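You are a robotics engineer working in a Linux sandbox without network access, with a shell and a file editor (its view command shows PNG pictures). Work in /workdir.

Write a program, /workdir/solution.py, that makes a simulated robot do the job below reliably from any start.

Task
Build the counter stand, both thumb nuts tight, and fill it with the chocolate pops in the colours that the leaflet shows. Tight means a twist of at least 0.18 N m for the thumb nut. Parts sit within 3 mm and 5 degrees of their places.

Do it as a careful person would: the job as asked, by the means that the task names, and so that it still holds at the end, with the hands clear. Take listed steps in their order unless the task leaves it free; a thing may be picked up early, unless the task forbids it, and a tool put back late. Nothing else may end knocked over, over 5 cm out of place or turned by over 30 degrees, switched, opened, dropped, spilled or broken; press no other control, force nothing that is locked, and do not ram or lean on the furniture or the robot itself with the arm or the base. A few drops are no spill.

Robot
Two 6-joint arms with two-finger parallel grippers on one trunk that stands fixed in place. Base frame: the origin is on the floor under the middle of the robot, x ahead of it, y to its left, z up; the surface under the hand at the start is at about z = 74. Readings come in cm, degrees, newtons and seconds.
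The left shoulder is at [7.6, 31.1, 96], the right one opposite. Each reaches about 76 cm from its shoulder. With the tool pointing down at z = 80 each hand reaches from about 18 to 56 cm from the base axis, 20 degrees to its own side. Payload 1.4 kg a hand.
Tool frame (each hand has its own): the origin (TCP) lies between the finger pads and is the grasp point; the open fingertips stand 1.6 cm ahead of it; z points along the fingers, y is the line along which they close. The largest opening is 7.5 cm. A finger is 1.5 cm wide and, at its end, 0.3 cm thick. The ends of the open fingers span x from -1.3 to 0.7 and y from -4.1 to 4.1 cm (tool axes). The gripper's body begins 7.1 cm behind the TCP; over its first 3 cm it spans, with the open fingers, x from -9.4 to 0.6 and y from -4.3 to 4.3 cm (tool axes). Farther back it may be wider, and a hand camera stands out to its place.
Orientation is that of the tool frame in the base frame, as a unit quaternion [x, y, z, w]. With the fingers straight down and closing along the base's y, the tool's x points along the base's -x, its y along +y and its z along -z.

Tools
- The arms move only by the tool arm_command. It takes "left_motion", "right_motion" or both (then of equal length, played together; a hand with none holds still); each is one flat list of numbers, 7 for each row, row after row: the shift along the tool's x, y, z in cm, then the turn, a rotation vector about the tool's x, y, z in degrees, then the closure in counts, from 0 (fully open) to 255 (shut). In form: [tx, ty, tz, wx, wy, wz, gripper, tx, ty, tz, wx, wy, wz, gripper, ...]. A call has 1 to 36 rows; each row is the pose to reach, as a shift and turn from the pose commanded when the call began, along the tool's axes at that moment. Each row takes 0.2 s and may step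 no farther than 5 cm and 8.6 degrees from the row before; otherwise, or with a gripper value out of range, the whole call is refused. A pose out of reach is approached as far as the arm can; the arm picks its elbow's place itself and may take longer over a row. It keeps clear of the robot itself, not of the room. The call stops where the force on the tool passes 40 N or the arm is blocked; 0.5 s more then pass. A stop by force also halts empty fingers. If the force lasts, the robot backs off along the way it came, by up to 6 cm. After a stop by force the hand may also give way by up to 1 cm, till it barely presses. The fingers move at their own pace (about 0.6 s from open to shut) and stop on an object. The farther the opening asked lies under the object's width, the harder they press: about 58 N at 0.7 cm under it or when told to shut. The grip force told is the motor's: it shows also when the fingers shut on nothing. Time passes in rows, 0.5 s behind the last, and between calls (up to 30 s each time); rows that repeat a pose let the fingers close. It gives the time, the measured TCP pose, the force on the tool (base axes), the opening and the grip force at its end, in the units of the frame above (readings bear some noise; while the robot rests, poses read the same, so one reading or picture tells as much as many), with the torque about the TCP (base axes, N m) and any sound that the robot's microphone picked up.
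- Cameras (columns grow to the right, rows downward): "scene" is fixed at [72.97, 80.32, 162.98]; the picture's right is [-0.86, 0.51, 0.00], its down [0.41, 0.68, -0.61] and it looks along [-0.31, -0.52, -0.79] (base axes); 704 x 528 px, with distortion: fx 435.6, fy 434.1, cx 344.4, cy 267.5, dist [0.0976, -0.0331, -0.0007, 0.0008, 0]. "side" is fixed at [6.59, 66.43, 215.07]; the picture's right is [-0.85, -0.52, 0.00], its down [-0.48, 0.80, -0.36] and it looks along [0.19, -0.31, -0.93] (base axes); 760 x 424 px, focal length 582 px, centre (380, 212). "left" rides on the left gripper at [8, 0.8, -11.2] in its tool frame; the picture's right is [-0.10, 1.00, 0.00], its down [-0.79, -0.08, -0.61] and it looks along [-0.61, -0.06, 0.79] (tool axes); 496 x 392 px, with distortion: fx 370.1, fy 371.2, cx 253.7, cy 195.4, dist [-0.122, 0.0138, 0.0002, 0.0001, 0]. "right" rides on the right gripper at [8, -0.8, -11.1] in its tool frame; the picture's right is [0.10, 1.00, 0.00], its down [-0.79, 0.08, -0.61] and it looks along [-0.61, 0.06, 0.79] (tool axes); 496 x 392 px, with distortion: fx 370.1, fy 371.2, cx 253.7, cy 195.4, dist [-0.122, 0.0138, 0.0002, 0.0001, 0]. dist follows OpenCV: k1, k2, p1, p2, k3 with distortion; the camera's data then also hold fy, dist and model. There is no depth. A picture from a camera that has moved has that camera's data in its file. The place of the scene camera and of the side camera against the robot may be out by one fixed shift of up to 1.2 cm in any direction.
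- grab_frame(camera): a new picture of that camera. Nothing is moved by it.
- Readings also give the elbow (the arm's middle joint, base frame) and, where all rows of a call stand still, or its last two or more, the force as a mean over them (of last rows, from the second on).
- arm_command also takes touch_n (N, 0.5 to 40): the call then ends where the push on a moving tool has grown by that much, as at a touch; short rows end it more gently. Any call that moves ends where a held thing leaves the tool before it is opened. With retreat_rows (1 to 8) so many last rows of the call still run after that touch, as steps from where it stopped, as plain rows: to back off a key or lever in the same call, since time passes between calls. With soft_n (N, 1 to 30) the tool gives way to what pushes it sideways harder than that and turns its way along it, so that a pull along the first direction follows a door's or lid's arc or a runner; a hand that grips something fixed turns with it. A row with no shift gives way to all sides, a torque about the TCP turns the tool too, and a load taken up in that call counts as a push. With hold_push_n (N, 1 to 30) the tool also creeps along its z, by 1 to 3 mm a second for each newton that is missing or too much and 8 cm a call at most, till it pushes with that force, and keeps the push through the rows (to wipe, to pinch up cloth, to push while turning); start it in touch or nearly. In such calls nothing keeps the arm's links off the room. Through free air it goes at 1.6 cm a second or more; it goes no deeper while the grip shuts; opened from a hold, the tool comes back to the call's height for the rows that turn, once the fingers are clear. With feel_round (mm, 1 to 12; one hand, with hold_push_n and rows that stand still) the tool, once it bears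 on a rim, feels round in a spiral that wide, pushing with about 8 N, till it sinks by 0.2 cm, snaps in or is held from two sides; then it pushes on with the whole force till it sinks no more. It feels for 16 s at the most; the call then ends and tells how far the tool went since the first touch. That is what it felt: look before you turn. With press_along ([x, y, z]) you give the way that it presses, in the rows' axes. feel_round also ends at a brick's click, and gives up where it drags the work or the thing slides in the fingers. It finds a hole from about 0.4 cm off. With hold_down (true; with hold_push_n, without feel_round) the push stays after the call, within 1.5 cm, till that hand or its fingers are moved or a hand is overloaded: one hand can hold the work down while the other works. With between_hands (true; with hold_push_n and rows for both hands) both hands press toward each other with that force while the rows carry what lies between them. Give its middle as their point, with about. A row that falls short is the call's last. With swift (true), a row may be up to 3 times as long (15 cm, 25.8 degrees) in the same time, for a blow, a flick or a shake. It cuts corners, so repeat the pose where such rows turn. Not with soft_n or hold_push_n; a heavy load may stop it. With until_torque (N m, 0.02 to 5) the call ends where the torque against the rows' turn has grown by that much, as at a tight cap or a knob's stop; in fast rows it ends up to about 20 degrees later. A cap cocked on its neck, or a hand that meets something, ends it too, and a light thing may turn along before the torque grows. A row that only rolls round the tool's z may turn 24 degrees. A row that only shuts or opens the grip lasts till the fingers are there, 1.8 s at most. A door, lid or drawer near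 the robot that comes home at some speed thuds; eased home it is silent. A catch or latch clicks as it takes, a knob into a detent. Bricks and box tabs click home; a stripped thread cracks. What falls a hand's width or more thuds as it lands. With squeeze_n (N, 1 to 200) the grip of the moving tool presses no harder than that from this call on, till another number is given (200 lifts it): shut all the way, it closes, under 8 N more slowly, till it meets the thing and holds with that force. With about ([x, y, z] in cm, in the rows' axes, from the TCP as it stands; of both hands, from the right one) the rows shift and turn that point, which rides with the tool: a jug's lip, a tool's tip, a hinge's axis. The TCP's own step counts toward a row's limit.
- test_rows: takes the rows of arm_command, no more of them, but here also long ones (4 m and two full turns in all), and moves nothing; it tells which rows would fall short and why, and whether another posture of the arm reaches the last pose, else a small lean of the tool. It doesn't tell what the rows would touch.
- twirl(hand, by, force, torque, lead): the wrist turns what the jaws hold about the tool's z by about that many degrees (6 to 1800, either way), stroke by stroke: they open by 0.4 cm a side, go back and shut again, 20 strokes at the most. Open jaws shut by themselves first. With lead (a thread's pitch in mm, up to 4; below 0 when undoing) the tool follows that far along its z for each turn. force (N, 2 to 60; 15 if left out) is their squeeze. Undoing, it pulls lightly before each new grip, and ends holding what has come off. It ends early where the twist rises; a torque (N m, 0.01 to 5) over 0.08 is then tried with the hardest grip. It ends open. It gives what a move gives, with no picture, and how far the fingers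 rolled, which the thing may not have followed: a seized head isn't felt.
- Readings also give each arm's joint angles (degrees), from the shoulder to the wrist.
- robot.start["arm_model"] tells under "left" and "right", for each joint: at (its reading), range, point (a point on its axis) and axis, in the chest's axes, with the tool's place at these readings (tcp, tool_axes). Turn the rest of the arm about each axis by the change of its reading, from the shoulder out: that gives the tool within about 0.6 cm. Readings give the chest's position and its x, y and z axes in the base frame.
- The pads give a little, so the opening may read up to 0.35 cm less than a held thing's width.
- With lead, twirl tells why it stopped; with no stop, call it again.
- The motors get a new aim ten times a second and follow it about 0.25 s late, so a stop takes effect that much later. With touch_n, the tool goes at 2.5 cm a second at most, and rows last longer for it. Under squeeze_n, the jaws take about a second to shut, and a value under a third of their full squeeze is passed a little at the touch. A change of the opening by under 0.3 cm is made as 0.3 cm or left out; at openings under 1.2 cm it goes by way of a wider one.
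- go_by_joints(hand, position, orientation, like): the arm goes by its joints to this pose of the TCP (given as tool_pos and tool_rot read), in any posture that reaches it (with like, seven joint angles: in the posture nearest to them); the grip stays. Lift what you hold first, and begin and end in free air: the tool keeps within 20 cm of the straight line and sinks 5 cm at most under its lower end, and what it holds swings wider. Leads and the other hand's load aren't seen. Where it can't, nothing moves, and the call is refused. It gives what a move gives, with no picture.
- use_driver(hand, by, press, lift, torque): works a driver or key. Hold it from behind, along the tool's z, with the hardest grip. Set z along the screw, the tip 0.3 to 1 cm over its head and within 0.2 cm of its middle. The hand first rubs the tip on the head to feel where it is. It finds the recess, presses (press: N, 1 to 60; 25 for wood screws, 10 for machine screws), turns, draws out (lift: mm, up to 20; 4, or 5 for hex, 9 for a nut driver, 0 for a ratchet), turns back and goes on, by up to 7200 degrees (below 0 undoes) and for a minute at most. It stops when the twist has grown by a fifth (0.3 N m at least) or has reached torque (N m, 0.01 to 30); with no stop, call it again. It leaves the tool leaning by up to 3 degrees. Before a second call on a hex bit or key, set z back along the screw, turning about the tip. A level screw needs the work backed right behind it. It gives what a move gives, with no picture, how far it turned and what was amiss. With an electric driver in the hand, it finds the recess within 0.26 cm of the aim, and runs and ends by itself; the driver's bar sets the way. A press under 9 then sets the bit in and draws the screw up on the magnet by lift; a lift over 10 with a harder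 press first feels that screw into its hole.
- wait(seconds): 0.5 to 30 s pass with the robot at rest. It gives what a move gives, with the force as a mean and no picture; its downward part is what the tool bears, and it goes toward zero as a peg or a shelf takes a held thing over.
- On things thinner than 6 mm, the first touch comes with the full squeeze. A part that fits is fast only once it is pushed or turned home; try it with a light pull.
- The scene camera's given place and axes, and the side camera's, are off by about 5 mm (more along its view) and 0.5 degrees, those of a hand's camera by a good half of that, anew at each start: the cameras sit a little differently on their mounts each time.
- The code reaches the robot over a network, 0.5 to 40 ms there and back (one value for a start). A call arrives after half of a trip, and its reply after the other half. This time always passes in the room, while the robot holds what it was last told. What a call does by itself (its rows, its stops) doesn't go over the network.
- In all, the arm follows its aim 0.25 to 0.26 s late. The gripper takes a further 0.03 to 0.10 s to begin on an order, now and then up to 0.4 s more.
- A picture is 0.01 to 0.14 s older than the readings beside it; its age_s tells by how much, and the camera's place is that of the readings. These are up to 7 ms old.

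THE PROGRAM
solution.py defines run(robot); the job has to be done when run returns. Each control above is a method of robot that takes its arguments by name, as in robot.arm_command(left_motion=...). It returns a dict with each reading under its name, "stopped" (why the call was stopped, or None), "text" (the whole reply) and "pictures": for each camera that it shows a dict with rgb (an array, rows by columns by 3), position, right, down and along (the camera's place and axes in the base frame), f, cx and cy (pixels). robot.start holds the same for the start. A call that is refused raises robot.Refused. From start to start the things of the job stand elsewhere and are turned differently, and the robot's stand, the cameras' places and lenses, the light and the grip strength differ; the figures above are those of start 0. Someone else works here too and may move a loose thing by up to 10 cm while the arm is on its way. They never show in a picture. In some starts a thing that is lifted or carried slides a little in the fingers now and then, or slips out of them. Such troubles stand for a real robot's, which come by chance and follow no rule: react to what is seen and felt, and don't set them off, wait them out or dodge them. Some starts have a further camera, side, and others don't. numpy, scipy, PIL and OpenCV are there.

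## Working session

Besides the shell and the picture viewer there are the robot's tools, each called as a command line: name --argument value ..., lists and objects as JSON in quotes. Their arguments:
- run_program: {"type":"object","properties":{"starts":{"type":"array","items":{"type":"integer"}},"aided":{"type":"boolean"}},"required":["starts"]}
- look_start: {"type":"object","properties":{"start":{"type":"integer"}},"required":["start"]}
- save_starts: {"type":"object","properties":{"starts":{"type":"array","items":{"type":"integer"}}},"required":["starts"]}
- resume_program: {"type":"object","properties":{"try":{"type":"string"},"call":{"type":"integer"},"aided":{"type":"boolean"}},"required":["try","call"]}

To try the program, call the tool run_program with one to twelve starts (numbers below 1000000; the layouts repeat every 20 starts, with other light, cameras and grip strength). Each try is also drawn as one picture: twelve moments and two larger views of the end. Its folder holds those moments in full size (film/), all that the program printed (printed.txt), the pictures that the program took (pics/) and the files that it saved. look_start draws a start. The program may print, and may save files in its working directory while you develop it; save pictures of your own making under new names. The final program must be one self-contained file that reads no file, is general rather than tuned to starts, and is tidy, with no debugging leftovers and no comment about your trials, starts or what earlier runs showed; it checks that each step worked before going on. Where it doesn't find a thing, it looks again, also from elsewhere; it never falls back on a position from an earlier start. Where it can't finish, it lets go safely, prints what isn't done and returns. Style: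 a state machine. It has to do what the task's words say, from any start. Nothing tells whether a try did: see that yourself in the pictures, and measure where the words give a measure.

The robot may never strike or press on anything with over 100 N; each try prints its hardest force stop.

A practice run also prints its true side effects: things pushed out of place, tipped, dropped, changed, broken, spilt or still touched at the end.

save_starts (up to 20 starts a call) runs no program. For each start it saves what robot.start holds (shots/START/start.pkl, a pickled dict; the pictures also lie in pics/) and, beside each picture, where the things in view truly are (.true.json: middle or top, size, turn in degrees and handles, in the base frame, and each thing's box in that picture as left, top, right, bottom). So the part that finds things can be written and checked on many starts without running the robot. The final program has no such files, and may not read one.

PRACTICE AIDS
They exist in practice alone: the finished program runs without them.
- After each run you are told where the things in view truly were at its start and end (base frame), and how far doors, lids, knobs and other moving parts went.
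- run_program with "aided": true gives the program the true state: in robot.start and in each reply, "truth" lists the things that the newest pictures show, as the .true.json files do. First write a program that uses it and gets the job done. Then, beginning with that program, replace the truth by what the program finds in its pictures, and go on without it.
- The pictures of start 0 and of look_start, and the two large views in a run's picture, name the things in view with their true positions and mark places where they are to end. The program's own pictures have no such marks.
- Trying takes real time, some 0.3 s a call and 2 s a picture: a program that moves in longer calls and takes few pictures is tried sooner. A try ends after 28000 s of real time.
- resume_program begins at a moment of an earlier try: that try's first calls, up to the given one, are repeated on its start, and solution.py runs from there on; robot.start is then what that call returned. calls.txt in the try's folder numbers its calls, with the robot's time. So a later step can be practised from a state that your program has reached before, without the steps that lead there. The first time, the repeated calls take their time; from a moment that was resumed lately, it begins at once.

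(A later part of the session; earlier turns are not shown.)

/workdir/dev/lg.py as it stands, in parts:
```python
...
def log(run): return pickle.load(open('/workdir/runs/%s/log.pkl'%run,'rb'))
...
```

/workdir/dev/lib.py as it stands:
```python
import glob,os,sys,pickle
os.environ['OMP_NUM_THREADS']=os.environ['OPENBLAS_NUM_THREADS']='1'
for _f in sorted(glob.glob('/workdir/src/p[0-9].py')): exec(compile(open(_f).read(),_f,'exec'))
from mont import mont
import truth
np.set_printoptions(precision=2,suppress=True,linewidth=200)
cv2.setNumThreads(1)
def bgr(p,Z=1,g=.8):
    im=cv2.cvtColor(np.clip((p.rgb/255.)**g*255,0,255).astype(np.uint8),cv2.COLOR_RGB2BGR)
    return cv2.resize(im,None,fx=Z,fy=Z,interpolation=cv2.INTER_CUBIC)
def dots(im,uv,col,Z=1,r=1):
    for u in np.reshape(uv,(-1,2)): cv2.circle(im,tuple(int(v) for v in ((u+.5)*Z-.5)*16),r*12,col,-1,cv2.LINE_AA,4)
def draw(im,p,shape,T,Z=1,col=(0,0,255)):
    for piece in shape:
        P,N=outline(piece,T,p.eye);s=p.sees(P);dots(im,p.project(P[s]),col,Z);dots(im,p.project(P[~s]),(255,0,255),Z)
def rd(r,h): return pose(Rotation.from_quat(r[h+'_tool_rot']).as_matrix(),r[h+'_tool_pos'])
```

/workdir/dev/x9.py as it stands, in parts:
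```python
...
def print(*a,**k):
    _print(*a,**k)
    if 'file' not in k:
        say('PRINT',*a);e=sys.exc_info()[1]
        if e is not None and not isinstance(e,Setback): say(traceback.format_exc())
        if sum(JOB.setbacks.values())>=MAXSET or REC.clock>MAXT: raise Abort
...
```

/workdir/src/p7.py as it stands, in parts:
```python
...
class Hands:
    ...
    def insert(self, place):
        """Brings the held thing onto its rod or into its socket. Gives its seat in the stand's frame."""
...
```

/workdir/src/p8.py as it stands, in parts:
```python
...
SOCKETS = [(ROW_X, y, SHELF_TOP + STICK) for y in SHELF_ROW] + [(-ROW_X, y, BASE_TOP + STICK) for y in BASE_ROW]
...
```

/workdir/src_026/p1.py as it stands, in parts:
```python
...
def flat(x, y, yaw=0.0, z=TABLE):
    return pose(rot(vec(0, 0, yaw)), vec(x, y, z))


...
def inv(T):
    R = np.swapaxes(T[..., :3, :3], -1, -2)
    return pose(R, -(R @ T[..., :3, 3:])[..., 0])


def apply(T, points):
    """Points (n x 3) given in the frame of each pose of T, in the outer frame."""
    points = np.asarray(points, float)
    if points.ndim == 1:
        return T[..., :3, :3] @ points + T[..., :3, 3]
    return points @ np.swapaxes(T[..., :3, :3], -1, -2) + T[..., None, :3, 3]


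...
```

```bash
cd /workdir; cp solution.py dev/solution_034.py; cp -r src src_034; ls runs/034_start308 runs/034_start308/film; ls runs/034_start308/pics | tail -5; ls runs/034_start308/pics | wc -l; cat dev/ev.py | head -60; cat dev/col.py
```

```text
runs/034_start308:
calls.txt
film
film.png
pics
printed.txt
solution.py

runs/034_start308/film:
00_0s.png
01_63s.png
02_122s.png
03_209s.png
04_335s.png
05_528s.png
06_853s.png
07_1051s.png
08_1299s.png
09_1602s.png
10_1974s.png
11_2331s.png
995_right.png
998_right.json
998_right.png
999_left.json
999_left.png
596
"""ev.py run: events of a batch"""
from cs import *
import os,re
for run in sorted(glob.glob('/workdir/runs/%s_start*'%sys.argv[1])):
    D=open(run+'/dbg.txt').read().splitlines();run=os.path.basename(run);print('==',run[-3:],D[-1])
    ev=[(int(l[1:].split()[0]),l[:150]) for l in D if re.search('PRINT (?!The stand)|TEXT|SHORT|NOROUTE|Traceback|STOP (?!.*torque grew)',l)]
    L=log(run);last={}
    for n,(name,k,r) in enumerate(L):
        for t in r.get('truth') or []:
            if t['name']=='stand base':
                c=np.array(t['centre'][:2]+[t['yaw']/5])
                if 'b' in last and norm(c-last['b'])>.6: ev.append((n,'[%d] BASE moved %s since %d'%(n,(c-last['b'])*[1,1,5],last['n'])))
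                last['b']=c;last['n']=n
    for n,l in sorted(ev)[:14]:
        st=[x for x in D if ' STATE ' in x and int(x[1:].split()[0])<n]
        print('  ',l,'|',st[-1].split('STATE')[1][:22] if st else '')
from lg import *
ims=[];lab=[]
for run in sorted(glob.glob('/workdir/runs/%s_start*'%sys.argv[1])):
    run=os.path.basename(run);L=log(run);s=snaps(run)[1];j=unsnap(run,s)
    n=max(i for i in range(s+1) if L[i][0]=='grab_frame');p=pic(L,n,j.rig);T=j.scene.leaflet@PAGE
    D=j.scene.leaflet@DIAGRAM;c=D[:3,3];up=T[:3,2];right=np.cross(up,D[:3,2])
    u,v=np.meshgrid(np.linspace(-7,7,280),np.linspace(5,-5,200));uv=p.project((c+u[...,None]*right+v[...,None]*up).reshape(-1,3)).reshape(200,280,2).astype(np.float32)
    a=cv2.remap(bgr(p),uv[...,0],uv[...,1],cv2.INTER_CUBIC)
    last={}
    T=[r[2]['truth'] for r in L if r[2].get('truth')][-1];b=np.full((120,280,3),200,np.uint8)
    base=[t for t in T if t['name']=='stand base'][0];S=flat(*base['centre'][:2],base['yaw']+90)
    for t in T:
        x,y,z=apply(inv(S),np.array(t['centre'],float))
        col={'milk':(40,70,120),'whit':(255,255,255),'ruby':(120,80,220),'thum':(0,200,220)}.get(t['name'][:4])
        if col and z>5: cv2.circle(b,(int(140-y*8),int(60-x*8)),12 if t['name'][:4]!='thum' else 7,col,-1)
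    ims.append(np.vstack([a,b]));lab.append(run[-3:])
mont(ims,6,'/workdir/v/a.png',1,lab)
```

View /workdir/runs/034_start308/film.png

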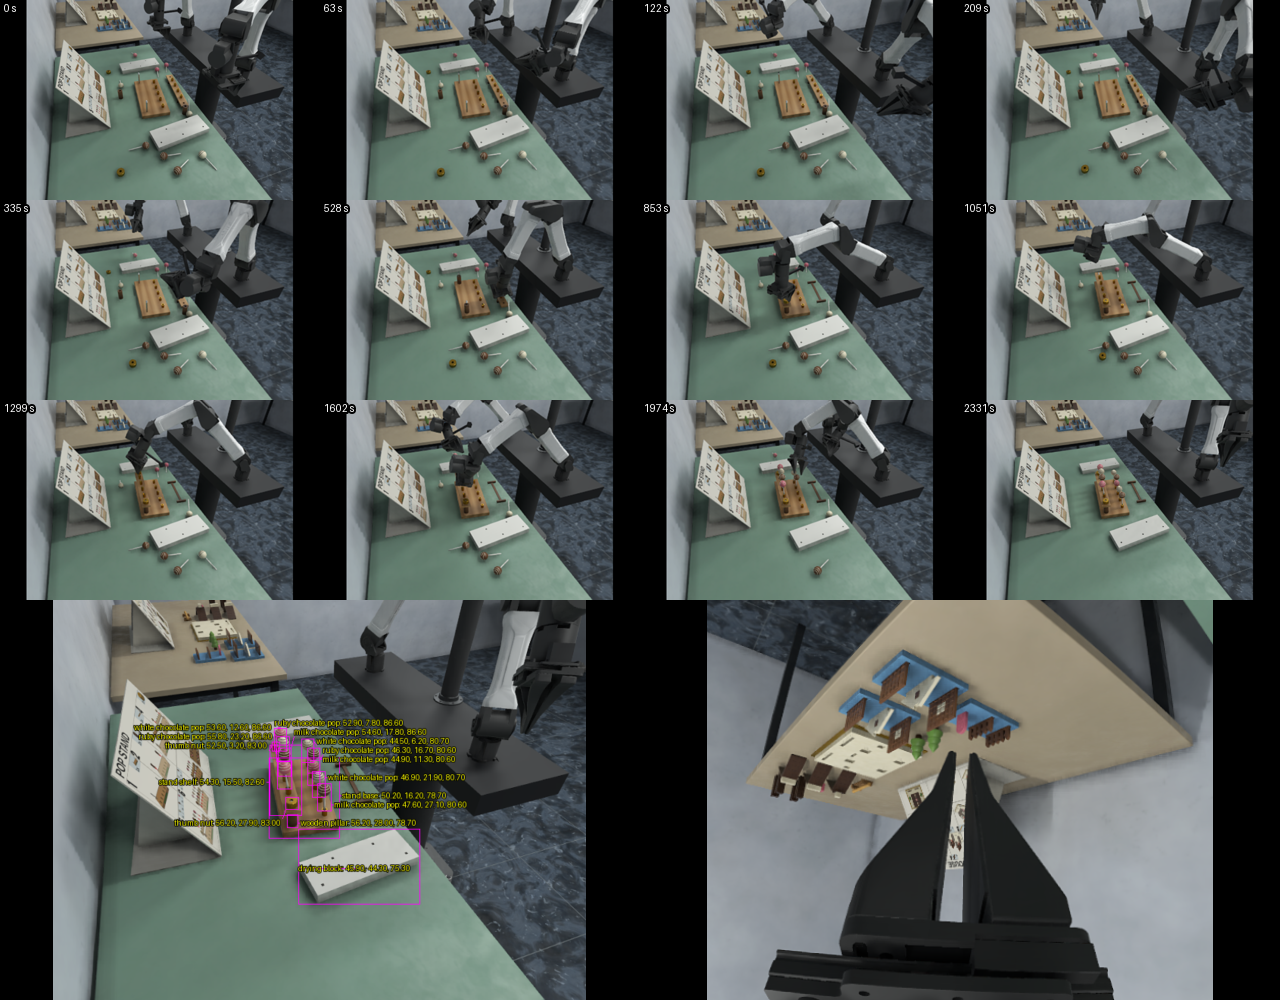

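```bash
cd /workdir; cat > dev/end034.txt <<'E'
308 B 50.2 16.2 78.7 -98;S 54.3 15.5 82.6 -99;P 52.4 3.2 78.7;P 56.2 28.0 78.7;m 47.6 27.1 80.6;w 44.5 6.2 80.7;r 55.8 23.2 86.6;m 54.6 17.8 86.6;w 53.6 12.6 86.6;r 52.9 7.8 86.6;m 44.9 11.3 80.6;w 46.9 21.9 80.7;r 46.3 16.7 80.6;N 52.5 3.2 83.0;N 56.2 27.9 83.0
309 B 54.5 13.6 78.7 -93;S 58.7 13.5 82.6 -93;P 59.3 26.0 78.7;P 58.1 0.9 78.7;m 50.2 8.7 80.6;w 50.6 18.9 80.6;r 59.2 22.0 86.6;m 58.7 15.9 86.6;w 49.5 2.8 80.6;r 58.5 5.8 86.6;m 50.9 24.4 80.7;w 58.9 11.1 86.6;r 49.9 13.9 80.6;N 59.3 25.9 83.0;N 58.1 0.9 83.0
310 B 50.7 7.6 78.7 -89;S 54.9 7.7 82.6 -89;P 54.7 20.2 78.7;P 55.0 -4.8 78.7;m 55.2 10.8 86.6;w 55.0 5.4 86.6;r 55.2 15.6 86.6;m 46.3 18.2 80.7;w 46.9 -3.1 80.7;r 55.3 -0.1 86.6;m 46.9 2.3 80.6;w 46.6 13.0 80.7;r 46.6 7.3 80.7;N 54.8 20.2 83.0;N 55.0 -4.8 83.0
311 B 37.6 31.7 78.7 90;S 33.5 31.7 82.6 -90;P 33.4 19.2 78.7;P 33.5 44.3 78.7;m 33.8 29.2 86.6;w 33.7 34.6 86.6;r 33.2 23.3 86.6;m 41.5 20.8 80.7;w 41.6 26.5 80.7;r 33.8 40.0 86.6;m 42.0 37.5 80.6;w 42.2 42.3 80.6;r 42.0 31.5 80.7;N 33.5 44.3 83.0;N 33.4 19.3 83.0
312 B 49.8 29.8 78.7 -80;S 54.0 30.5 82.6 -80;P 51.8 42.8 78.7;P 56.3 18.2 78.7;m 46.8 23.4 80.6;w 54.3 27.4 86.6;r 45.8 28.7 80.6;m 43.9 39.4 80.7;w 44.7 34.0 80.6;r 52.2 38.6 86.6;m 53.5 33.5 86.6;w 47.8 18.1 80.6;r 55.9 22.5 86.6;N 56.2 18.2 83.0;N 51.8 42.8 83.0
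313 B 44.2 29.9 78.7 -90;S 48.5 29.8 82.6 90;P 48.4 42.4 78.7;P 48.5 17.5 78.7;m 39.7 24.8 80.6;w 40.0 18.7 80.6;r 48.8 21.6 86.6;m 39.7 41.0 80.6;w 48.1 27.4 86.6;r 48.7 38.2 86.6;m 48.7 32.8 86.6;w 39.9 34.9 80.6;r 40.2 30.0 80.7;N 48.4 42.4 83.0;N 48.4 17.4 83.0
314 B 49.0 24.9 78.7 -89;S 53.2 24.8 82.6 -89;P 53.4 12.4 78.7;P 53.1 37.4 78.7;m 44.6 19.2 80.6;w 45.3 13.9 80.6;r 44.5 25.1 80.6;m 53.0 27.9 86.6;w 53.2 21.7 86.6;r 53.4 16.8 86.7;m 44.6 35.3 80.6;w 44.8 30.5 80.7;r 52.8 32.9 86.6;N 53.4 12.4 83.0;N 53.1 37.4 83.0
315 B 43.9 10.0 78.7 -90;S 48.1 9.9 82.6 -90;P 48.1 -2.6 78.7;P 48.2 22.5 78.7;m 40.0 20.7 80.7;w 40.0 15.4 80.7;r 48.5 1.9 86.6;m 47.9 12.4 86.6;w 39.5 -0.6 80.6;r 39.6 9.7 80.7;m 40.1 4.5 80.6;w 47.9 7.0 86.6;r 48.0 17.7 86.6;N 48.2 22.4 83.0;N 48.1 -2.6 83.0
316 B 37.7 32.5 78.7 -90;S 41.9 32.6 82.6 -90;P 42.0 20.1 78.7;P 41.9 45.1 78.7;m 33.9 43.4 80.6;w 33.5 38.0 80.7;r 42.1 24.2 86.6;m 33.8 27.2 80.7;w 41.8 29.5 86.6;r 41.7 41.0 86.6;m 42.2 35.6 86.6;w 33.2 21.7 80.6;r 33.6 32.8 80.7;N 41.9 20.1 83.0;N 41.8 45.1 83.0
317 B 48.2 13.5 78.7 -94;S 52.4 13.2 82.6 -94;P 53.2 25.7 78.7;P 51.7 0.8 78.7;m 43.6 8.0 80.6;w 51.9 10.2 86.6;r 52.1 4.7 86.6;m 44.8 24.8 80.7;w 44.6 19.2 80.7;r 43.7 13.6 80.6;m 52.2 15.6 86.6;w 43.2 2.6 80.6;r 52.9 21.3 86.7;N 53.2 25.7 83.0;N 51.6 0.8 83.0
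318 B 44.3 16.4 78.7 -90;S 48.5 16.4 82.6 -90;P 48.4 28.9 78.7;P 48.6 3.9 78.7;m 40.1 27.4 80.7;w 48.2 13.6 86.6;r 48.3 8.6 86.6;m 48.3 18.7 86.6;w 39.8 5.8 80.6;r 40.2 16.1 80.7;m 40.4 11.2 80.6;w 40.1 21.5 80.7;r 48.7 24.2 86.6;N 48.4 28.9 83.0;N 48.5 3.9 83.0
319 B 44.2 10.0 78.7 -91;S 48.4 9.9 82.6 -91;P 48.6 22.5 78.7;P 48.2 -2.6 78.7;m 40.2 4.9 80.6;w 39.8 15.2 80.6;r 48.5 2.1 86.6;m 40.3 20.7 80.7;w 48.6 7.0 86.6;r 40.4 10.0 80.6;m 48.2 12.4 86.6;w 40.1 -1.0 80.6;r 48.9 18.1 86.6;N 48.5 22.5 83.0;N 48.2 -2.5 83.0
E
cat > dev/end.py <<'E'
import sys,numpy as np
sys.path.insert(0,'/workdir');import solution as S
for l in open(sys.argv[1]):
    n,r=l.split(' ',1);T=[(a.split()[0],np.array(a.split()[1:],float)) for a in r.split(';')]
    b=T[0][1];P=[v for k,v in T if k=='P'];d=P[0][:2]-P[1][:2];a=np.arctan2(d[1],d[0])-np.pi/2
    if abs((np.degrees(a)-b[3]-90+180)%360-180)>90:a+=np.pi
    R=np.array([[np.cos(a),np.sin(a)],[-np.sin(a),np.cos(a)]]);L=[(k,R@(v[:2]-b[:2]),v[2]) for k,v in T[1:]]
    fr=max(np.hypot(p[0]-S.ROW_X,abs(p[1])-(0 if k=='S' else S.ROD_Y)) for k,p,z in L if k in 'SPN')
    pops=[(k,p,z) for k,p,z in L if k in 'mwr'];out=[];off=[]
    for row,x,top in((S.SHELF_ROW,S.ROW_X,True),(S.BASE_ROW,-S.ROW_X,False)):
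        q=sorted([t for t in pops if (t[2]>84)==top],key=lambda t:-t[1][1]);out.append(''.join(t[0] for t in q))
        off+=[np.hypot(t[1][0]-x,t[1][1]-y) for t,y in zip(q,sorted(row,reverse=True))]
    print(n,out,'frame off %.2f'%fr,'pop middle off',np.round(off,2))
E
python dev/end.py dev/end034.txt; sed -n 1,5p runs/034_start308/calls.txt | cut -c1-250; grep -n "STICK\b.*=\|SOCKET.*=\|^BALL\|ROW" src/p2.py | head; ls runs/034_start308/pics | head -40 | tr '\n' ' '
```

```text
308 ['rmwr', 'mwrmw'] frame off 0.09 pop middle off [0.43 0.46 0.45 0.33 0.42 0.28 0.29 0.39 0.1 ]
309 ['rmwr', 'mwrmw'] frame off 0.12 pop middle off [0.52 0.23 0.52 0.53 0.2  0.3  0.42 0.33 0.36]
310 ['rmwr', 'mwrmw'] frame off 0.07 pop middle off [0.42 0.56 0.45 0.46 0.16 0.17 0.27 0.37 0.31]
311 ['rmwr', 'mwrmw'] frame off 0.10 pop middle off [0.36 0.45 0.34 0.41 0.27 0.28 0.27 0.45 0.4 ]
312 ['rmwr', 'mwrmw'] frame off 0.13 pop middle off [0.28 0.29 0.51 0.52 0.32 0.36 0.37 0.37 0.37]
313 ['rmwr', 'mwrmw'] frame off 0.15 pop middle off [0.38 0.36 0.36 0.43 0.41 0.39 0.23 0.45 0.39]
314 ['rmwr', 'mwrmw'] frame off 0.15 pop middle off [0.34 0.3  0.55 0.12 0.36 0.26 0.39 0.36 0.4 ]
315 ['rmwr', 'mwrmw'] frame off 0.10 pop middle off [0.41 0.35 0.34 0.43 0.28 0.28 0.33 0.44 0.24]
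316 ['rmwr', 'mwrmw'] frame off 0.10 pop middle off [0.42 0.49 0.34 0.27 0.46 0.12 0.33 0.3  0.34]
317 ['rmwr', 'mwrmw'] frame off 0.07 pop middle off [0.04 0.49 0.48 0.5  0.3  0.27 0.34 0.37 0.4 ]
318 ['rmwr', 'mwrmw'] frame off 0.11 pop middle off [0.43 0.47 0.35 0.38 0.25 0.27 0.28 0.35 0.45]
319 ['rmwr', 'mwrmw'] frame off 0.12 pop middle off [0.38 0.34 0.34 0.35 0.21 0.39 0.41 0.37 0.38]
1 0.8 s arm_command
2 1.8 s wait
3 1.8 s grab_frame
4 3.0 s arm_command
5 3.7 s arm_command
21:BASE_TOP, SOCKET, ROD_TOP, REST_TOP = 2.2, 1.8, 9.4, 1.2
24:ROW_X, ROD_Y = 4.2, 12.5
25:BASE_ROW, SHELF_ROW = 5.4 * np.arange(2, -3, -1), 5.4 * np.arange(1.5, -2, -1)
26:BALL, STICK, STICK_RADIUS = 1.5, 7.4, 0.22
29:    Piece(tube_corners(-ROW_X, y, 0.7, BASE_TOP, BASE_TOP + SOCKET), 0, 'brass', 'plain', 0.3) for y in BASE_ROW]
30:THREADS = {y: Piece(tube_corners(ROW_X, y, 0.37, 8.26, 9.35), 0, 'steel', 'plain', 0.13) for y in (ROD_Y, -ROD_Y)}
33:    for y in SHELF_ROW]
000_left.json 000_left.png 000_right.json 000_right.png 000_scene.json 000_scene.png 000_side.json 000_side.png 003_left.json 003_left.png 007_right.json 007_right.png 012_left.json 012_left.png 016_left.json 016_left.png 021_left.json 021_left.png 026_left.json 026_left.png 030_left.json 030_left.png 033_left.json 033_left.png 037_right.json 037_right.png 041_right.json 041_right.png 045_right.json 045_right.png 048_right.json 048_right.png 052_right.json 052_right.png 056_right.json 056_right.png 060_right.json 060_right.png 063_left.json 063_left.png 
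```

```bash
cd /workdir/dev; cat lg.py | head -50; cat > tmp.py <<'E'
from lg import *
L=log('032_start220')
T=[r[2]['truth'] for r in L if r[2].get('truth')][-1]
for t in T: print({k:v for k,v in t.items() if k!='box'})
E
python tmp.py | cut -c1-420; sed -n 15,60p ../src/p2.py
```

```text
from lib import *
import io
class _U(pickle.Unpickler):
    def find_class(s,m,n): return ValueError if n=='Refused' else super().find_class(m,n)
    def persistent_load(s,n): return None if n in('REC','PIC') else Calibration.Sight if n=='Sight' else globals()[n]
def unsnap(run,n): return _U(open('/workdir/runs/%s/s%04d.pkl'%(run,n),'rb')).load()
def log(run): return pickle.load(open('/workdir/runs/%s/log.pkl'%run,'rb'))
def pic(L,n,rig,off=0):
    """picture of call n with the calibration of rig"""
    n-=off;h=L[n][1]['camera'];d=dict(L[n][2]['pictures'][h]);d['rgb']=cv2.imdecode(d['rgb'],1)
    m=n
    while h+'_tool_pos' not in L[m][2]: m-=1
    rig.reply=L[m][2];rig.rested=True
    class R:
        def grab_frame(s,camera): return {'pictures':{h:d}}
    rig.robot=R();return rig.picture(h)
def crop(p,items,centre,half=2.5,size=400):
    u=p.project(centre[None])[0];r=half*p.lens.focal[0]/((centre-p.eye)@p.camera[:3,2]);Z=size/(2*r)
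    M=np.array([[Z,0,size/2-Z*u[0]],[0,Z,size/2-Z*u[1]]]);im=cv2.warpAffine(bgr(p),M,(size,size),flags=cv2.INTER_CUBIC)
    for shape,T,col in items:
        for piece in shape:
            P,N=outline(piece,T,p.eye)
            for v in p.project(P[p.sees(P)]): cv2.circle(im,tuple(int(x) for x in (M@[*v,1])*16),18,col,-1,cv2.LINE_AA,4)
    return im
def snaps(run): return sorted(int(f[-8:-4]) for f in glob.glob('/workdir/runs/%s/s0*.pkl'%run))
{'name': 'stand base', 'centre': [43.9, 21.7, 78.7], 'size': [30.0, 14.0, 9.4], 'yaw': -92.0, 'tilt': 0, 'foot_top_z': [74.0, 83.4]}
{'name': 'stand shelf', 'centre': [48.1, 21.7, 82.6], 'size': [29.6, 4.0, 2.8], 'yaw': -92.0, 'tilt': 0, 'foot_top_z': [81.2, 84.0]}
{'name': 'wooden pillar', 'centre': [48.6, 34.1, 78.7], 'size': [2.4, 2.4, 5.0], 'yaw': -106.0, 'tilt': 0, 'foot_top_z': [76.2, 81.2]}
{'name': 'wooden pillar', 'centre': [47.8, 9.1, 78.7], 'size': [2.4, 2.4, 5.0], 'yaw': 91.0, 'tilt': 0, 'foot_top_z': [76.2, 81.2]}
{'name': 'milk chocolate pop', 'centre': [40.4, 32.5, 80.6], 'size': [3.1, 2.9, 8.9], 'yaw': 54.0, 'tilt': 5, 'foot_top_z': [76.0, 85.3]}
{'name': 'white chocolate pop', 'centre': [47.7, 18.8, 86.6], 'size': [3.1, 2.9, 8.9], 'yaw': -9.0, 'tilt': 6, 'foot_top_z': [82.0, 91.3]}
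{'name': 'ruby chocolate pop', 'centre': [48.6, 29.4, 86.6], 'size': [3.1, 2.9, 8.9], 'yaw': 56.0, 'tilt': 6, 'foot_top_z': [82.0, 91.3]}
{'name': 'milk chocolate pop', 'centre': [48.0, 24.1, 86.6], 'size': [3.1, 2.9, 8.9], 'yaw': 7.0, 'tilt': 6, 'foot_top_z': [82.0, 91.3]}
{'name': 'white chocolate pop', 'centre': [39.4, 11.0, 80.7], 'size': [3.1, 2.9, 8.9], 'yaw': 97.0, 'tilt': 0, 'foot_top_z': [76.2, 85.1]}
{'name': 'ruby chocolate pop', 'centre': [47.9, 13.2, 86.6], 'size': [3.1, 2.9, 8.9], 'yaw': -159.0, 'tilt': 6, 'foot_top_z': [82.0, 91.3]}
{'name': 'milk chocolate pop', 'centre': [39.8, 16.5, 80.7], 'size': [3.1, 2.9, 8.9], 'yaw': 105.0, 'tilt': 3, 'foot_top_z': [76.1, 85.2]}
{'name': 'white chocolate pop', 'centre': [39.9, 27.6, 80.6], 'size': [3.1, 2.9, 8.9], 'yaw': 7.0, 'tilt': 5, 'foot_top_z': [76.1, 85.2]}
{'name': 'ruby chocolate pop', 'centre': [39.5, 22.2, 80.6], 'size': [3.1, 2.9, 8.9], 'yaw': 166.0, 'tilt': 6, 'foot_top_z': [76.0, 85.3]}
{'name': 'thumb nut', 'centre': [47.7, 9.1, 83.0], 'size': [2.9, 2.8, 1.6], 'yaw': -143.0, 'tilt': 0, 'foot_top_z': [82.2, 83.8]}
{'name': 'thumb nut', 'centre': [48.5, 34.1, 83.0], 'size': [2.9, 2.8, 1.6], 'yaw': 172.0, 'tilt': 0, 'foot_top_z': [82.2, 83.8]}
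{'name': 'drying block', 'centre': [41.5, 52.5, 75.3], 'size': [9.6, 25.0, 2.6], 'yaw': -90.0, 'tilt': 0, 'foot_top_z': [74.0, 76.6]}
def tube_corners(x, y, radius, low, high):
    rim = heading(np.arange(0, 360, 15)) * radius * 1.005
    return np.vstack([rim + [x, y, low], rim + [x, y, high]])


# The stand's frame: origin on the table under its middle, x from the front sockets to the rods.
BASE_TOP, SOCKET, ROD_TOP, REST_TOP = 2.2, 1.8, 9.4, 1.2
PILLAR_HEIGHT, NUT_HEIGHT, NUT_WIDTH, SHELF_THICK = 5.0, 1.6, 2.8, 1.0
SHELF_TOP = BASE_TOP + PILLAR_HEIGHT + SHELF_THICK
ROW_X, ROD_Y = 4.2, 12.5
BASE_ROW, SHELF_ROW = 5.4 * np.arange(2, -3, -1), 5.4 * np.arange(1.5, -2, -1)
BALL, STICK, STICK_RADIUS = 1.5, 7.4, 0.22

BASE_SHAPE = [Piece(box_corners(7, 15, 0.13, BASE_TOP, 0.18), 0.18, 'wood', 'table', 0.5)] + [
    Piece(tube_corners(-ROW_X, y, 0.7, BASE_TOP, BASE_TOP + SOCKET), 0, 'brass', 'plain', 0.3) for y in BASE_ROW]
THREADS = {y: Piece(tube_corners(ROW_X, y, 0.37, 8.26, 9.35), 0, 'steel', 'plain', 0.13) for y in (ROD_Y, -ROD_Y)}
SHELF_SHAPE = [Piece(box_corners(2, 14.8, -SHELF_THICK / 2, SHELF_THICK / 2, 0.1), 0.1, 'wood', 'table', 0.5)] + [
    Piece(tube_corners(0, y, 0.7, SHELF_THICK / 2, SHELF_THICK / 2 + SOCKET), 0, 'brass', 'plain', 0.3)
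    for y in SHELF_ROW]

# The leaflet's frame: origin under the middle of its lower edge, x away from the reader.
PAGE = pose(rot(30 * EY))
DIAGRAM, DIAGRAM_SCALE = PAGE @ along([0, -15.5, 6.6], -EX, EZ), 0.307
DIAGRAM_SHAPE = [Piece(DIAGRAM_SCALE * box_corners(7, 15, -0.02, 0.02), 0, 'ink', 'paper', 0.15)]
FLAVOURS = ('milk', 'white', 'ruby')
ROUND = {'pillar': (1.2, PILLAR_HEIGHT / 2), 'nut': (NUT_WIDTH / 2, NUT_HEIGHT / 2)}

# A pop's frame has its origin in the ball and z pointing from the stick's tip to the ball.
SHAPES = {
    'shelf': SHELF_SHAPE,
    'pillar': [Piece(tube_corners(0, 0, 1.2, -PILLAR_HEIGHT / 2, PILLAR_HEIGHT / 2), 0, 'brown', None, 0.25)],
    'nut': [Piece(tube_corners(0, 0, 1.25, 0.15 - NUT_HEIGHT / 2, NUT_HEIGHT / 2 - 0.15), 0.15, 'metal', None, 0.15)],
    'block': [Piece(box_corners(4.8, 12.5, 0, 2.6), 0, 'paper', 'table', 0.7)],
    'leaflet': [Piece(apply(PAGE, box_corners(0.02, 21, 0, 29.7)), 0, 'paper', 'table', 0.7)],
    **{flavour: [Piece(np.zeros((1, 3)), BALL, flavour, None, 0.2),
                 Piece(vec(0, 0, [-BALL - 0.5, STICK_RADIUS - STICK]), STICK_RADIUS, 'stick', None, 0.2)]
       for flavour in FLAVOURS}}

# Three thin rings are drizzled round each ball, square to the stick.
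RINGS = {flavour: [Piece(rot(vec(0, 0, np.arange(0, 360, 8))) @ rot(-latitude * EY) @ (1.553 * EX), 0, flavour, 'ring', 0)
                   for latitude in (10, 33, 56)] for flavour in FLAVOURS}


def placed(shape, T):
    return [piece._replace(corners=apply(T, piece.corners)) for piece in shape]
```

```bash
cd /workdir/dev; cat > tmp.py <<'E'
from lg import *
import collections
fin=collections.Counter()
for run in sorted(glob.glob('/workdir/runs/032_start*')):
    run=os.path.basename(run);L=log(run);tr={};last=None
    for n,(name,k,r) in enumerate(L):
        T=r.get('truth') or []
        b=[t for t in T if t['name']=='stand base']
        if b: last=b[0]
        if not last: continue
        S=flat(*last['centre'][:2],last['yaw']+90)
        for t in T:
            if 'pop' not in t['name']: continue
            x,y,z=apply(inv(S),np.array(t['centre'],float))
            for i,(sx,sy,sz) in enumerate(SOCKETS):
                if np.hypot(x-sx,y-sy)<1 and abs(z-(sz-2.95))<.25:
                    tr.setdefault(i,[]).append((r.get('clock'),t['tilt']))
    print(run)
    for i in sorted(tr):
        s=[];t0=tr[i][0][0]
        for c,t in tr[i]:
            if not s or s[-1][1]!=t: s.append((c,t))
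        fin[(i<4,tr[i][-1][1])]+=1
        if run[-3:] in('220','221','224','225'): print('  ',i,' '.join('%.0fs:%d'%(c-t0,t) for c,t in s),'| end %.0f'%(tr[i][-1][0]-t0))
print(sorted(fin.items()))
E
sed -i '1a import os' tmp.py; python tmp.py
```

```text
032_start220
   0 0s:0 1s:1 3s:2 6s:4 64s:5 195s:6 | end 416
   1 0s:1 3s:2 4s:3 10s:4 12s:6 | end 482
   2 0s:1 3s:2 11s:3 12s:4 66s:5 506s:6 | end 551Traceback (most recent call last):
  File "/workdir/dev/tmp.py", line 25, in <module>
    if run[-3:] in('220','221','224','225'): print('  ',i,' '.join('%.0fs:%d'%(c-t0,t) for c,t in s),'| end %.0f'%(tr[i][-1][0]-t0))
                                                          ~~~~~~~~^^^^^^^^^^^^^^^^^^^^^^^^^^^^^^^^^^
  File "/workdir/dev/tmp.py", line 25, in <genexpr>
    if run[-3:] in('220','221','224','225'): print('  ',i,' '.join('%.0fs:%d'%(c-t0,t) for c,t in s),'| end %.0f'%(tr[i][-1][0]-t0))
                                                                               ~^~~
TypeError: unsupported operand type(s) for -: 'NoneType' and 'float'
```

```bash
cd /workdir/dev; sed -i "s/        T=r.get('truth') or \[\]/        T=r.get('truth') or [];clk=r.get('clock') or (clk if n else 0)/; s/append((r.get('clock'),/append((clk,/" tmp.py; python tmp.py
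```

```text
032_start220
   0 0s:0 1s:1 3s:2 6s:4 64s:5 195s:6 | end 416
   1 0s:1 3s:2 4s:3 10s:4 12s:6 | end 482
   2 0s:1 3s:2 11s:3 12s:4 66s:5 506s:6 | end 551
   3 0s:0 4s:1 5s:2 14s:6 78s:5 84s:6 | end 631
   4 0s:0 1s:1 2s:2 3s:3 5s:5 | end 43
   5 0s:1 12s:4 14s:5 | end 102
   6 0s:1 1s:2 3s:3 11s:4 13s:6 | end 223
   7 0s:1 3s:2 76s:3 | end 292
   8 0s:1 2s:0 3s:1 6s:0 | end 355
032_start221
   0 0s:1 2s:2 3s:3 116s:4 128s:5 192s:6 | end 712
   1 0s:1 2s:2 9s:3 10s:6 | end 779
   2 0s:1 4s:2 12s:6 | end 842
   3 0s:0 3s:1 6s:5 86s:6 | end 920
   4 0s:0 2s:2 3s:3 6s:4 7s:5 | end 38
   5 0s:0 2s:1 7s:2 8s:5 | end 100
   6 0s:0 2s:1 3s:2 11s:4 65s:5 129s:6 | end 160
   7 0s:1 2s:2 44s:0 47s:1 48s:2 109s:1 110s:2 158s:3 159s:4 200s:1 203s:0 264s:1 276s:2 422s:3 | end 520
   8 0s:1 1s:0 14s:3 15s:5 77s:6 354s:4 495s:5 559s:6 | end 595
032_start224
   0 0s:0 1s:1 6s:4 72s:5 124s:6 | end 340
   1 0s:1 3s:2 6s:4 61s:5 179s:6 | end 399
   2 0s:0 1s:1 2s:2 12s:4 14s:6 | end 471
   3 0s:0 12s:4 77s:5 144s:6 | end 544
   4 0s:1 2s:2 3s:3 6s:4 | end 46
   5 0s:1 2s:2 3s:4 5s:5 52s:6 | end 96
   6 0s:2 10s:3 112s:4 | end 154
   7 0s:2 6s:6 | end 216
   8 0s:2 2s:1 10s:3 61s:4 129s:5 182s:6 | end 275
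032_start225
   0 0s:1 3s:2 13s:4 86s:5 208s:6 | end 768
   1 0s:0 1s:1 13s:2 14s:5 | end 693
   2 0s:0 1s:1 9s:2 10s:5 144s:6 | end 632
   3 0s:0 2s:1 3s:2 5s:3 6s:5 8s:6 | end 564
   4 0s:1 3s:2 132s:3 321s:4 322s:5 | end 498
   5 0s:0 1s:1 3s:2 12s:6 14s:4 126s:5 205s:6 | end 375
   6 0s:1 13s:2 14s:4 80s:5 | end 250
   7 0s:1 2s:0 3s:1 13s:5 | end 180
   8 0s:2 13s:6 | end 46
032_start226
032_start228
032_start230
032_start231
032_start234
032_start237
032_start238
032_start248
[((False, 0), 2), ((False, 1), 1), ((False, 2), 2), ((False, 3), 4), ((False, 4), 5), ((False, 5), 15), ((False, 6), 25), ((True, 3), 1), ((True, 5), 3), ((True, 6), 40)]
```

```bash
cd /workdir/dev; cat dbg.py; echo ------; cat x9.py; echo ------; cat x12.py
```

```text
# ---- development harness
import pickle,time,traceback
np.set_printoptions(precision=2,suppress=True,linewidth=220)
cv2.setNumThreads(1)
class Abort(BaseException): pass
MAXCALLS=2600
class Recorder:
    def __init__(s,robot):
        s._r=robot;s.start=robot.start;s.Refused=robot.Refused;s.log=[('start',{},robot.start)];s.n=0;s.mark=0;s.truth={};s.clock=robot.start.get('clock',0);s.take(robot.start)
    def take(s,r):
        s.clock=r.get('clock',s.clock)
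        if r.get('truth'): s.last_truth=r['truth']
    def __getattr__(s,name):
        f=getattr(s._r,name)
        def call(**k):
            if s.n>MAXCALLS or s.n>getattr(s,'mark',0)+330: raise Abort
            r=f(**k);s.n+=1;s.take(r);d=dict(r)
            if d.get('pictures'): d['pictures']={c:{**p,'rgb':cv2.imencode('.png',p['rgb'])[1]} for c,p in d['pictures'].items()}
            s.log.append((name,k,d))
            if r.get('stopped'): say('STOP',r['stopped'])
            if 'out of reach' in r.get('text',''): say('SHORT',[l[-120:] for l in r['text'].splitlines() if 'out of reach' in l])
            if any(w in r.get('text','').lower() for w in('sound','hear','thud','click','crack')): say('TEXT',[l for l in r['text'].splitlines() if any(w in l.lower() for w in('sound','hear','thud','click','crack'))])
            return r
        return call
REC=None
def say(*a):
    with open('dbg.txt','a') as f: print('[%d %.0fs]'%(REC.n,REC.clock),*[('%.2f'%x if isinstance(x,float) else x) for x in a],file=f)
def overlay(p,items,name,centre=None,Z=2):
    im=cv2.cvtColor(np.clip((p.rgb/255.)**.8*255,0,255).astype(np.uint8),cv2.COLOR_RGB2BGR);im=cv2.resize(im,None,fx=Z,fy=Z,interpolation=cv2.INTER_CUBIC)
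    for shape,T,col in items:
        for piece in shape:
            P,N=outline(piece,T,p.eye)
            for u in p.project(P[p.sees(P)]): cv2.circle(im,tuple(int(v) for v in((u+.5)*Z-.5)*16),18,col,-1,cv2.LINE_AA,4)
    cv2.imwrite('d%04d_%s.jpg'%(REC.n,name),im,[1,92])
def harness(robot,body):
    global REC
    REC=Recorder(robot);t=time.process_time()
    try: body(REC)
    except Abort: say('ABORT')
    except Exception: say(traceback.format_exc());print(traceback.format_exc()[-700:])
    finally:
        say('END cpu',time.process_time()-t,'MB',__import__('resource').getrusage(0).ru_maxrss//1024);pickle.dump(CASES,open('cases.pkl','wb'));pickle.dump(REC.log,open('log.pkl','wb'))
import io
class _P(pickle.Pickler):
    def persistent_id(s,o):
        if isinstance(o,type) and o.__name__ in globals() and globals()[o.__name__] is o and o.__name__ not in('Rotation',): return o.__name__
        if o is Calibration.Sight: return 'Sight'
        if isinstance(o,Recorder): return 'REC'
        if isinstance(o,Picture): return 'PIC'
class _U(pickle.Unpickler):
    def persistent_load(s,n): return REC if n=='REC' else None if n=='PIC' else Calibration.Sight if n=='Sight' else globals()[n]
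def snap(o,rig):
    r=rig.reply;rig.reply={k:v for k,v in r.items() if k!='pictures'};_P(open('s%04d.pkl'%REC.n,'wb')).dump(o);rig.reply=r
def unsnap(run,n):
    REC.n=n;return _U(open('/workdir/runs/%s/s%04d.pkl'%(run,n),'rb')).load()
def tell(name,near=None,stand=None):
    """true centre of a thing in the true stand frame"""
    T=[t for r in REC.log[-3:] for t in r[2].get('truth') or []][::-1];b=[t for t in T if t['name']=='stand base']
    if not b: return None
    S=flat(*b[0]['centre'][:2],b[0]['yaw']+90);C=[(apply(inv(S),np.array(t['centre'],float)),t['tilt'],t['yaw']) for t in T if name in t['name']]
    return min(C,key=lambda c:norm(c[0]-near)) if C else None
def wrap(cls,name,after=None,before=None):
    f=getattr(cls,name) if cls else globals()[name]
    def g(*a,**k):
        m=before and before(*a,**k);r=f(*a,**k);after and after(r,m,*a,**k);return r
    setattr(cls,name,g) if cls else globals().__setitem__(name,g)
wrap(None,'fit_camera',lambda r,C,p,shape,T,reach:say(' cam',p.hand,'reach %d'%reach,r[2].sum(),len(r[2]),twist_to(C,p.camera)),lambda p,*a:p.camera)
def _refit(r,m,P,kind,T,*a):
    say(' refit',kind,twist_to(T,r[0]),float(r[1]))
    for p in P: overlay(p,[(SHAPES[kind],r[0],(0,0,255))]+([(BASE_SHAPE,p.camera@inv(p.on_stand),(255,255,0))] if p.on_stand is not None else []),p.hand)
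wrap(None,'refit',_refit)
def _slide(r,m,g,h,T,*a,**k): say('  slide',h,'aim-now',twist_to(g.tool(h),g.aimed(h)),'at',g.tool(h)[:3,3],'F',np.array(g.reply[h+'_wrist_force']).round(0))
wrap(Rig,'slide',_slide)
wrap(Rig,'set_gap',lambda r,m,g,h,*a,**k:say('  gap',h,a,r,g.reply[h+'_gripper_force']))
CASES=[]
def _numbered(r,m,g,h): r.n=len(REC.log)-1
wrap(Rig,'picture',_numbered)
def _case(r,m,P,kind,T,doubt,reach):
    f=sys._getframe(1);names=[]
    while f and len(names)<12: names.append(f.f_code.co_name);f=f.f_back
    names=[n for n in names if n!='g']
    CASES.append(dict(n=len(REC.log)-1,who=names[:3],kind=kind,T=T,doubt=doubt,reach=reach,result=r,stand=JOB.scene.stand,tool={h:JOB.rig.tool(h) for h in HANDS},solids=[tuple(s) for s in JOB.scene.solids()],
        pics=[dict(n=p.n,hand=p.hand,q=p.q,gap=p.gap,camera=p.camera,doubt=p.doubt,blockers=p.blockers,on_stand=p.on_stand,tones=list(p.lens.table_tones)) for p in P]))
    if len(CASES)%10==0: pickle.dump(CASES,open('cases.pkl','wb'))
import sys
wrap(None,'refit',_case)
wrap(Job,'run',None,lambda j,s:globals().__setitem__('JOB',j))
------
def _state(name):
    def before(j):
        REC.mark=REC.n
        if REC.clock>MAXT: raise Abort
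        say('STATE',name,j.slot and (j.slot.kind,j.slot.x,float(j.slot.y)));snap(j,j.rig)
        if name=='drag': say('PLAN drag',j.thing.kind,j.thing.point,j.plan.shift,'tilt %.0f'%angle_between(j.plan.first[:3,2],-EZ))
        if name=='pick': say('PLAN',j.thing.kind,j.thing.point,j.plan.hand,float(j.plan.merit),'relay' if j.resting else '','w',j.plan.width,'tilt %.0f'%angle_between((j.thing.pose@inv(j.plan.grip))[:3,2],-EZ),'%.0f'%angle_between((j.plan.target@inv(j.plan.grip))[:3,2],-EZ))
    def after(r,m,j):
        if name=='survey': say('STOCK',[(t.kind,t.point.round(1).tolist(),round(float(t.merit),2)) for t in j.scene.loose],len(j.scene.spots),[t.kind for t in j.awkward],''.join(s.kind[0] for s in j.slots))
    wrap(Job,name,after,before);getattr(Job,name).__name__=name
for _n in 'survey drag pick set_down put put_aside screw recover check finish'.split(): _state(_n)
wrap(Job,'seen_at',lambda r,m,j,slot,seat,P:say('SEEN',slot.kind,r[0].point-seat[:3,3],'tilt %.1f'%angle_between(r[0].pose[:3,2],EZ),float(r[0].merit),bool(r[1]),'TRUE',tell(slot.kind,r[0].point-2.95*EZ*(slot.kind in FLAVOURS))))
def _route(r,m,g,h,goal,solids):
    if r is None: say('NOROUTE',h,g.q(h),goal,g.room(h,np.array([g.q(h),goal]),solids));_P(open('route%04d.pkl'%REC.n,'wb')).dump((h,goal,solids,{k:v for k,v in g.reply.items() if k!='pictures'},g.load,g.calibration))
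wrap(Rig,'route',_route)
def _true(H):
    T=inv(H.scene.stand)@H.rig.tool(H.hold.hand)@H.hold.grip;c=apply(T,-2.95*EZ*(H.hold.kind in FLAVOURS));return c,'%.1f'%angle_between(T[:3,2],EZ),'TRUE',tell(H.hold.kind,c)
wrap(Hands,'measure',lambda r,m,H,P:say(' MEAS',*_true(H)))
wrap(Hands,'lower',lambda r,m,H,goal,mouth,*a:say('LOWER',H.hold.kind,float(r),'mouth',float(mouth),twist_to(H.rig.tool(H.hold.hand),goal),*_true(H)))
wrap(Hands,'station_watcher',lambda r,m,H,o:say(' WATCH',bool(crosswise(H.rig.calibration.camera(OTHER[H.hold.hand],H.rig.q(OTHER[H.hold.hand]))[:3,3],o,H.held_pose()[:3,3]).min()>.5)))
wrap(Hands,'in_socket',lambda r,m,H,s:say('INSOCK',bool(r)))
wrap(Hands,'rub',lambda r,m,H,g:say('RUB',r,*_true(H)))
wrap(Hands,'peck',lambda r,m,H,g:say('PECK',r,*_true(H)))
wrap(Hands,'on_rod',lambda r,m,H,s:say('ONROD',bool(r),(H.held_pose()-H.scene.stand@s)[:3,3]))
wrap(Hands,'nut_height',lambda r,m,H,h,slot:say(' NUT',float(r),tell('nut',np.array(slot[1:4]))))
wrap(Hands,'wind',lambda r,m,H,h,first,c,span,p,i:say(' WIND',r,h,span,'tilt %.0f'%angle_between(first[:3,2],-EZ)))
wrap(Rig,'trace',lambda r,m,g,h,P,*a,**k:'until_torque' in k and say('  turn',twist_to(g.tool(h),P[-1]),'F',np.array(g.reply[h+'_wrist_force']).round(0),'Mz',g.twist(h),'gap',g.gap(h),g.reply[h+'_gripper_force']))
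_print=print
def print(*a,**k):
    _print(*a,**k)
    if 'file' not in k:
        say('PRINT',*a);e=sys.exc_info()[1]
        if e is not None and not isinstance(e,Setback): say(traceback.format_exc())
        if sum(JOB.setbacks.values())>=MAXSET or REC.clock>MAXT: raise Abort
MAXSET=9;MAXT=3000
RESUME=None
MODE='all'
def body(robot):
    if RESUME: j=unsnap(*RESUME[:2]);j.rig.reply=robot.start;j.run(getattr(j,RESUME[2]))
    else:
        j=Job(robot)
        if MODE=='pops':
            f=Job.survey
            def survey(j):
                r=f(j);j.slots=[s for s in j.slots if s.x<0];return r
            Job.survey=survey
        j.run(j.start)
def run(robot): harness(robot,body)
------
MAXSET=6;MAXT=9000
def body(robot):
    global JOB
    j=JOB=Job(robot);j.start();j.survey();j.slot=j.slots[-1]
    t=max((t for t in j.scene.loose if t.kind=='milk'),key=lambda t:t.point[0]);rig=j.rig
    def true(): return [(x['centre'],x['yaw']) for r in REC.log[-2:] for x in r[2].get('truth') or [] if 'milk' in x['name'] and norm(np.subtract(x['centre'],t.point))<8][-1:]
    for k in range(4):
        REC.mark=REC.n;t.level();plan=j.planner.drag(t,j.scene.solids(t))
        if not plan: break
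        say('XPLAN',t.point,apply(plan.first,1.6*EZ)-t.point,plan.shift,j.planner.can_take(t,j.scene.solids(t)))
        try: j.hands.drag(t,plan)
        except Setback as e: say('XPRINT',e);continue
        P=[]
        for _ in range(2): P.append(j.scene.close_look(t.point+5*heading(np.arange(0,360,60))+EZ,24,j.scene.solids(t),earlier=P))
        say('XTRUE',true());view=Overhead(t.point[:2]-12,t.point[:2]+12)
        C=[x for x in spot(j.scene.update(P),view,j.scene.solids(t),j.scene.leaflet) if x.kind=='milk']
        if C: t.pose=C[0].pose
def run(robot): harness(robot,body)
```

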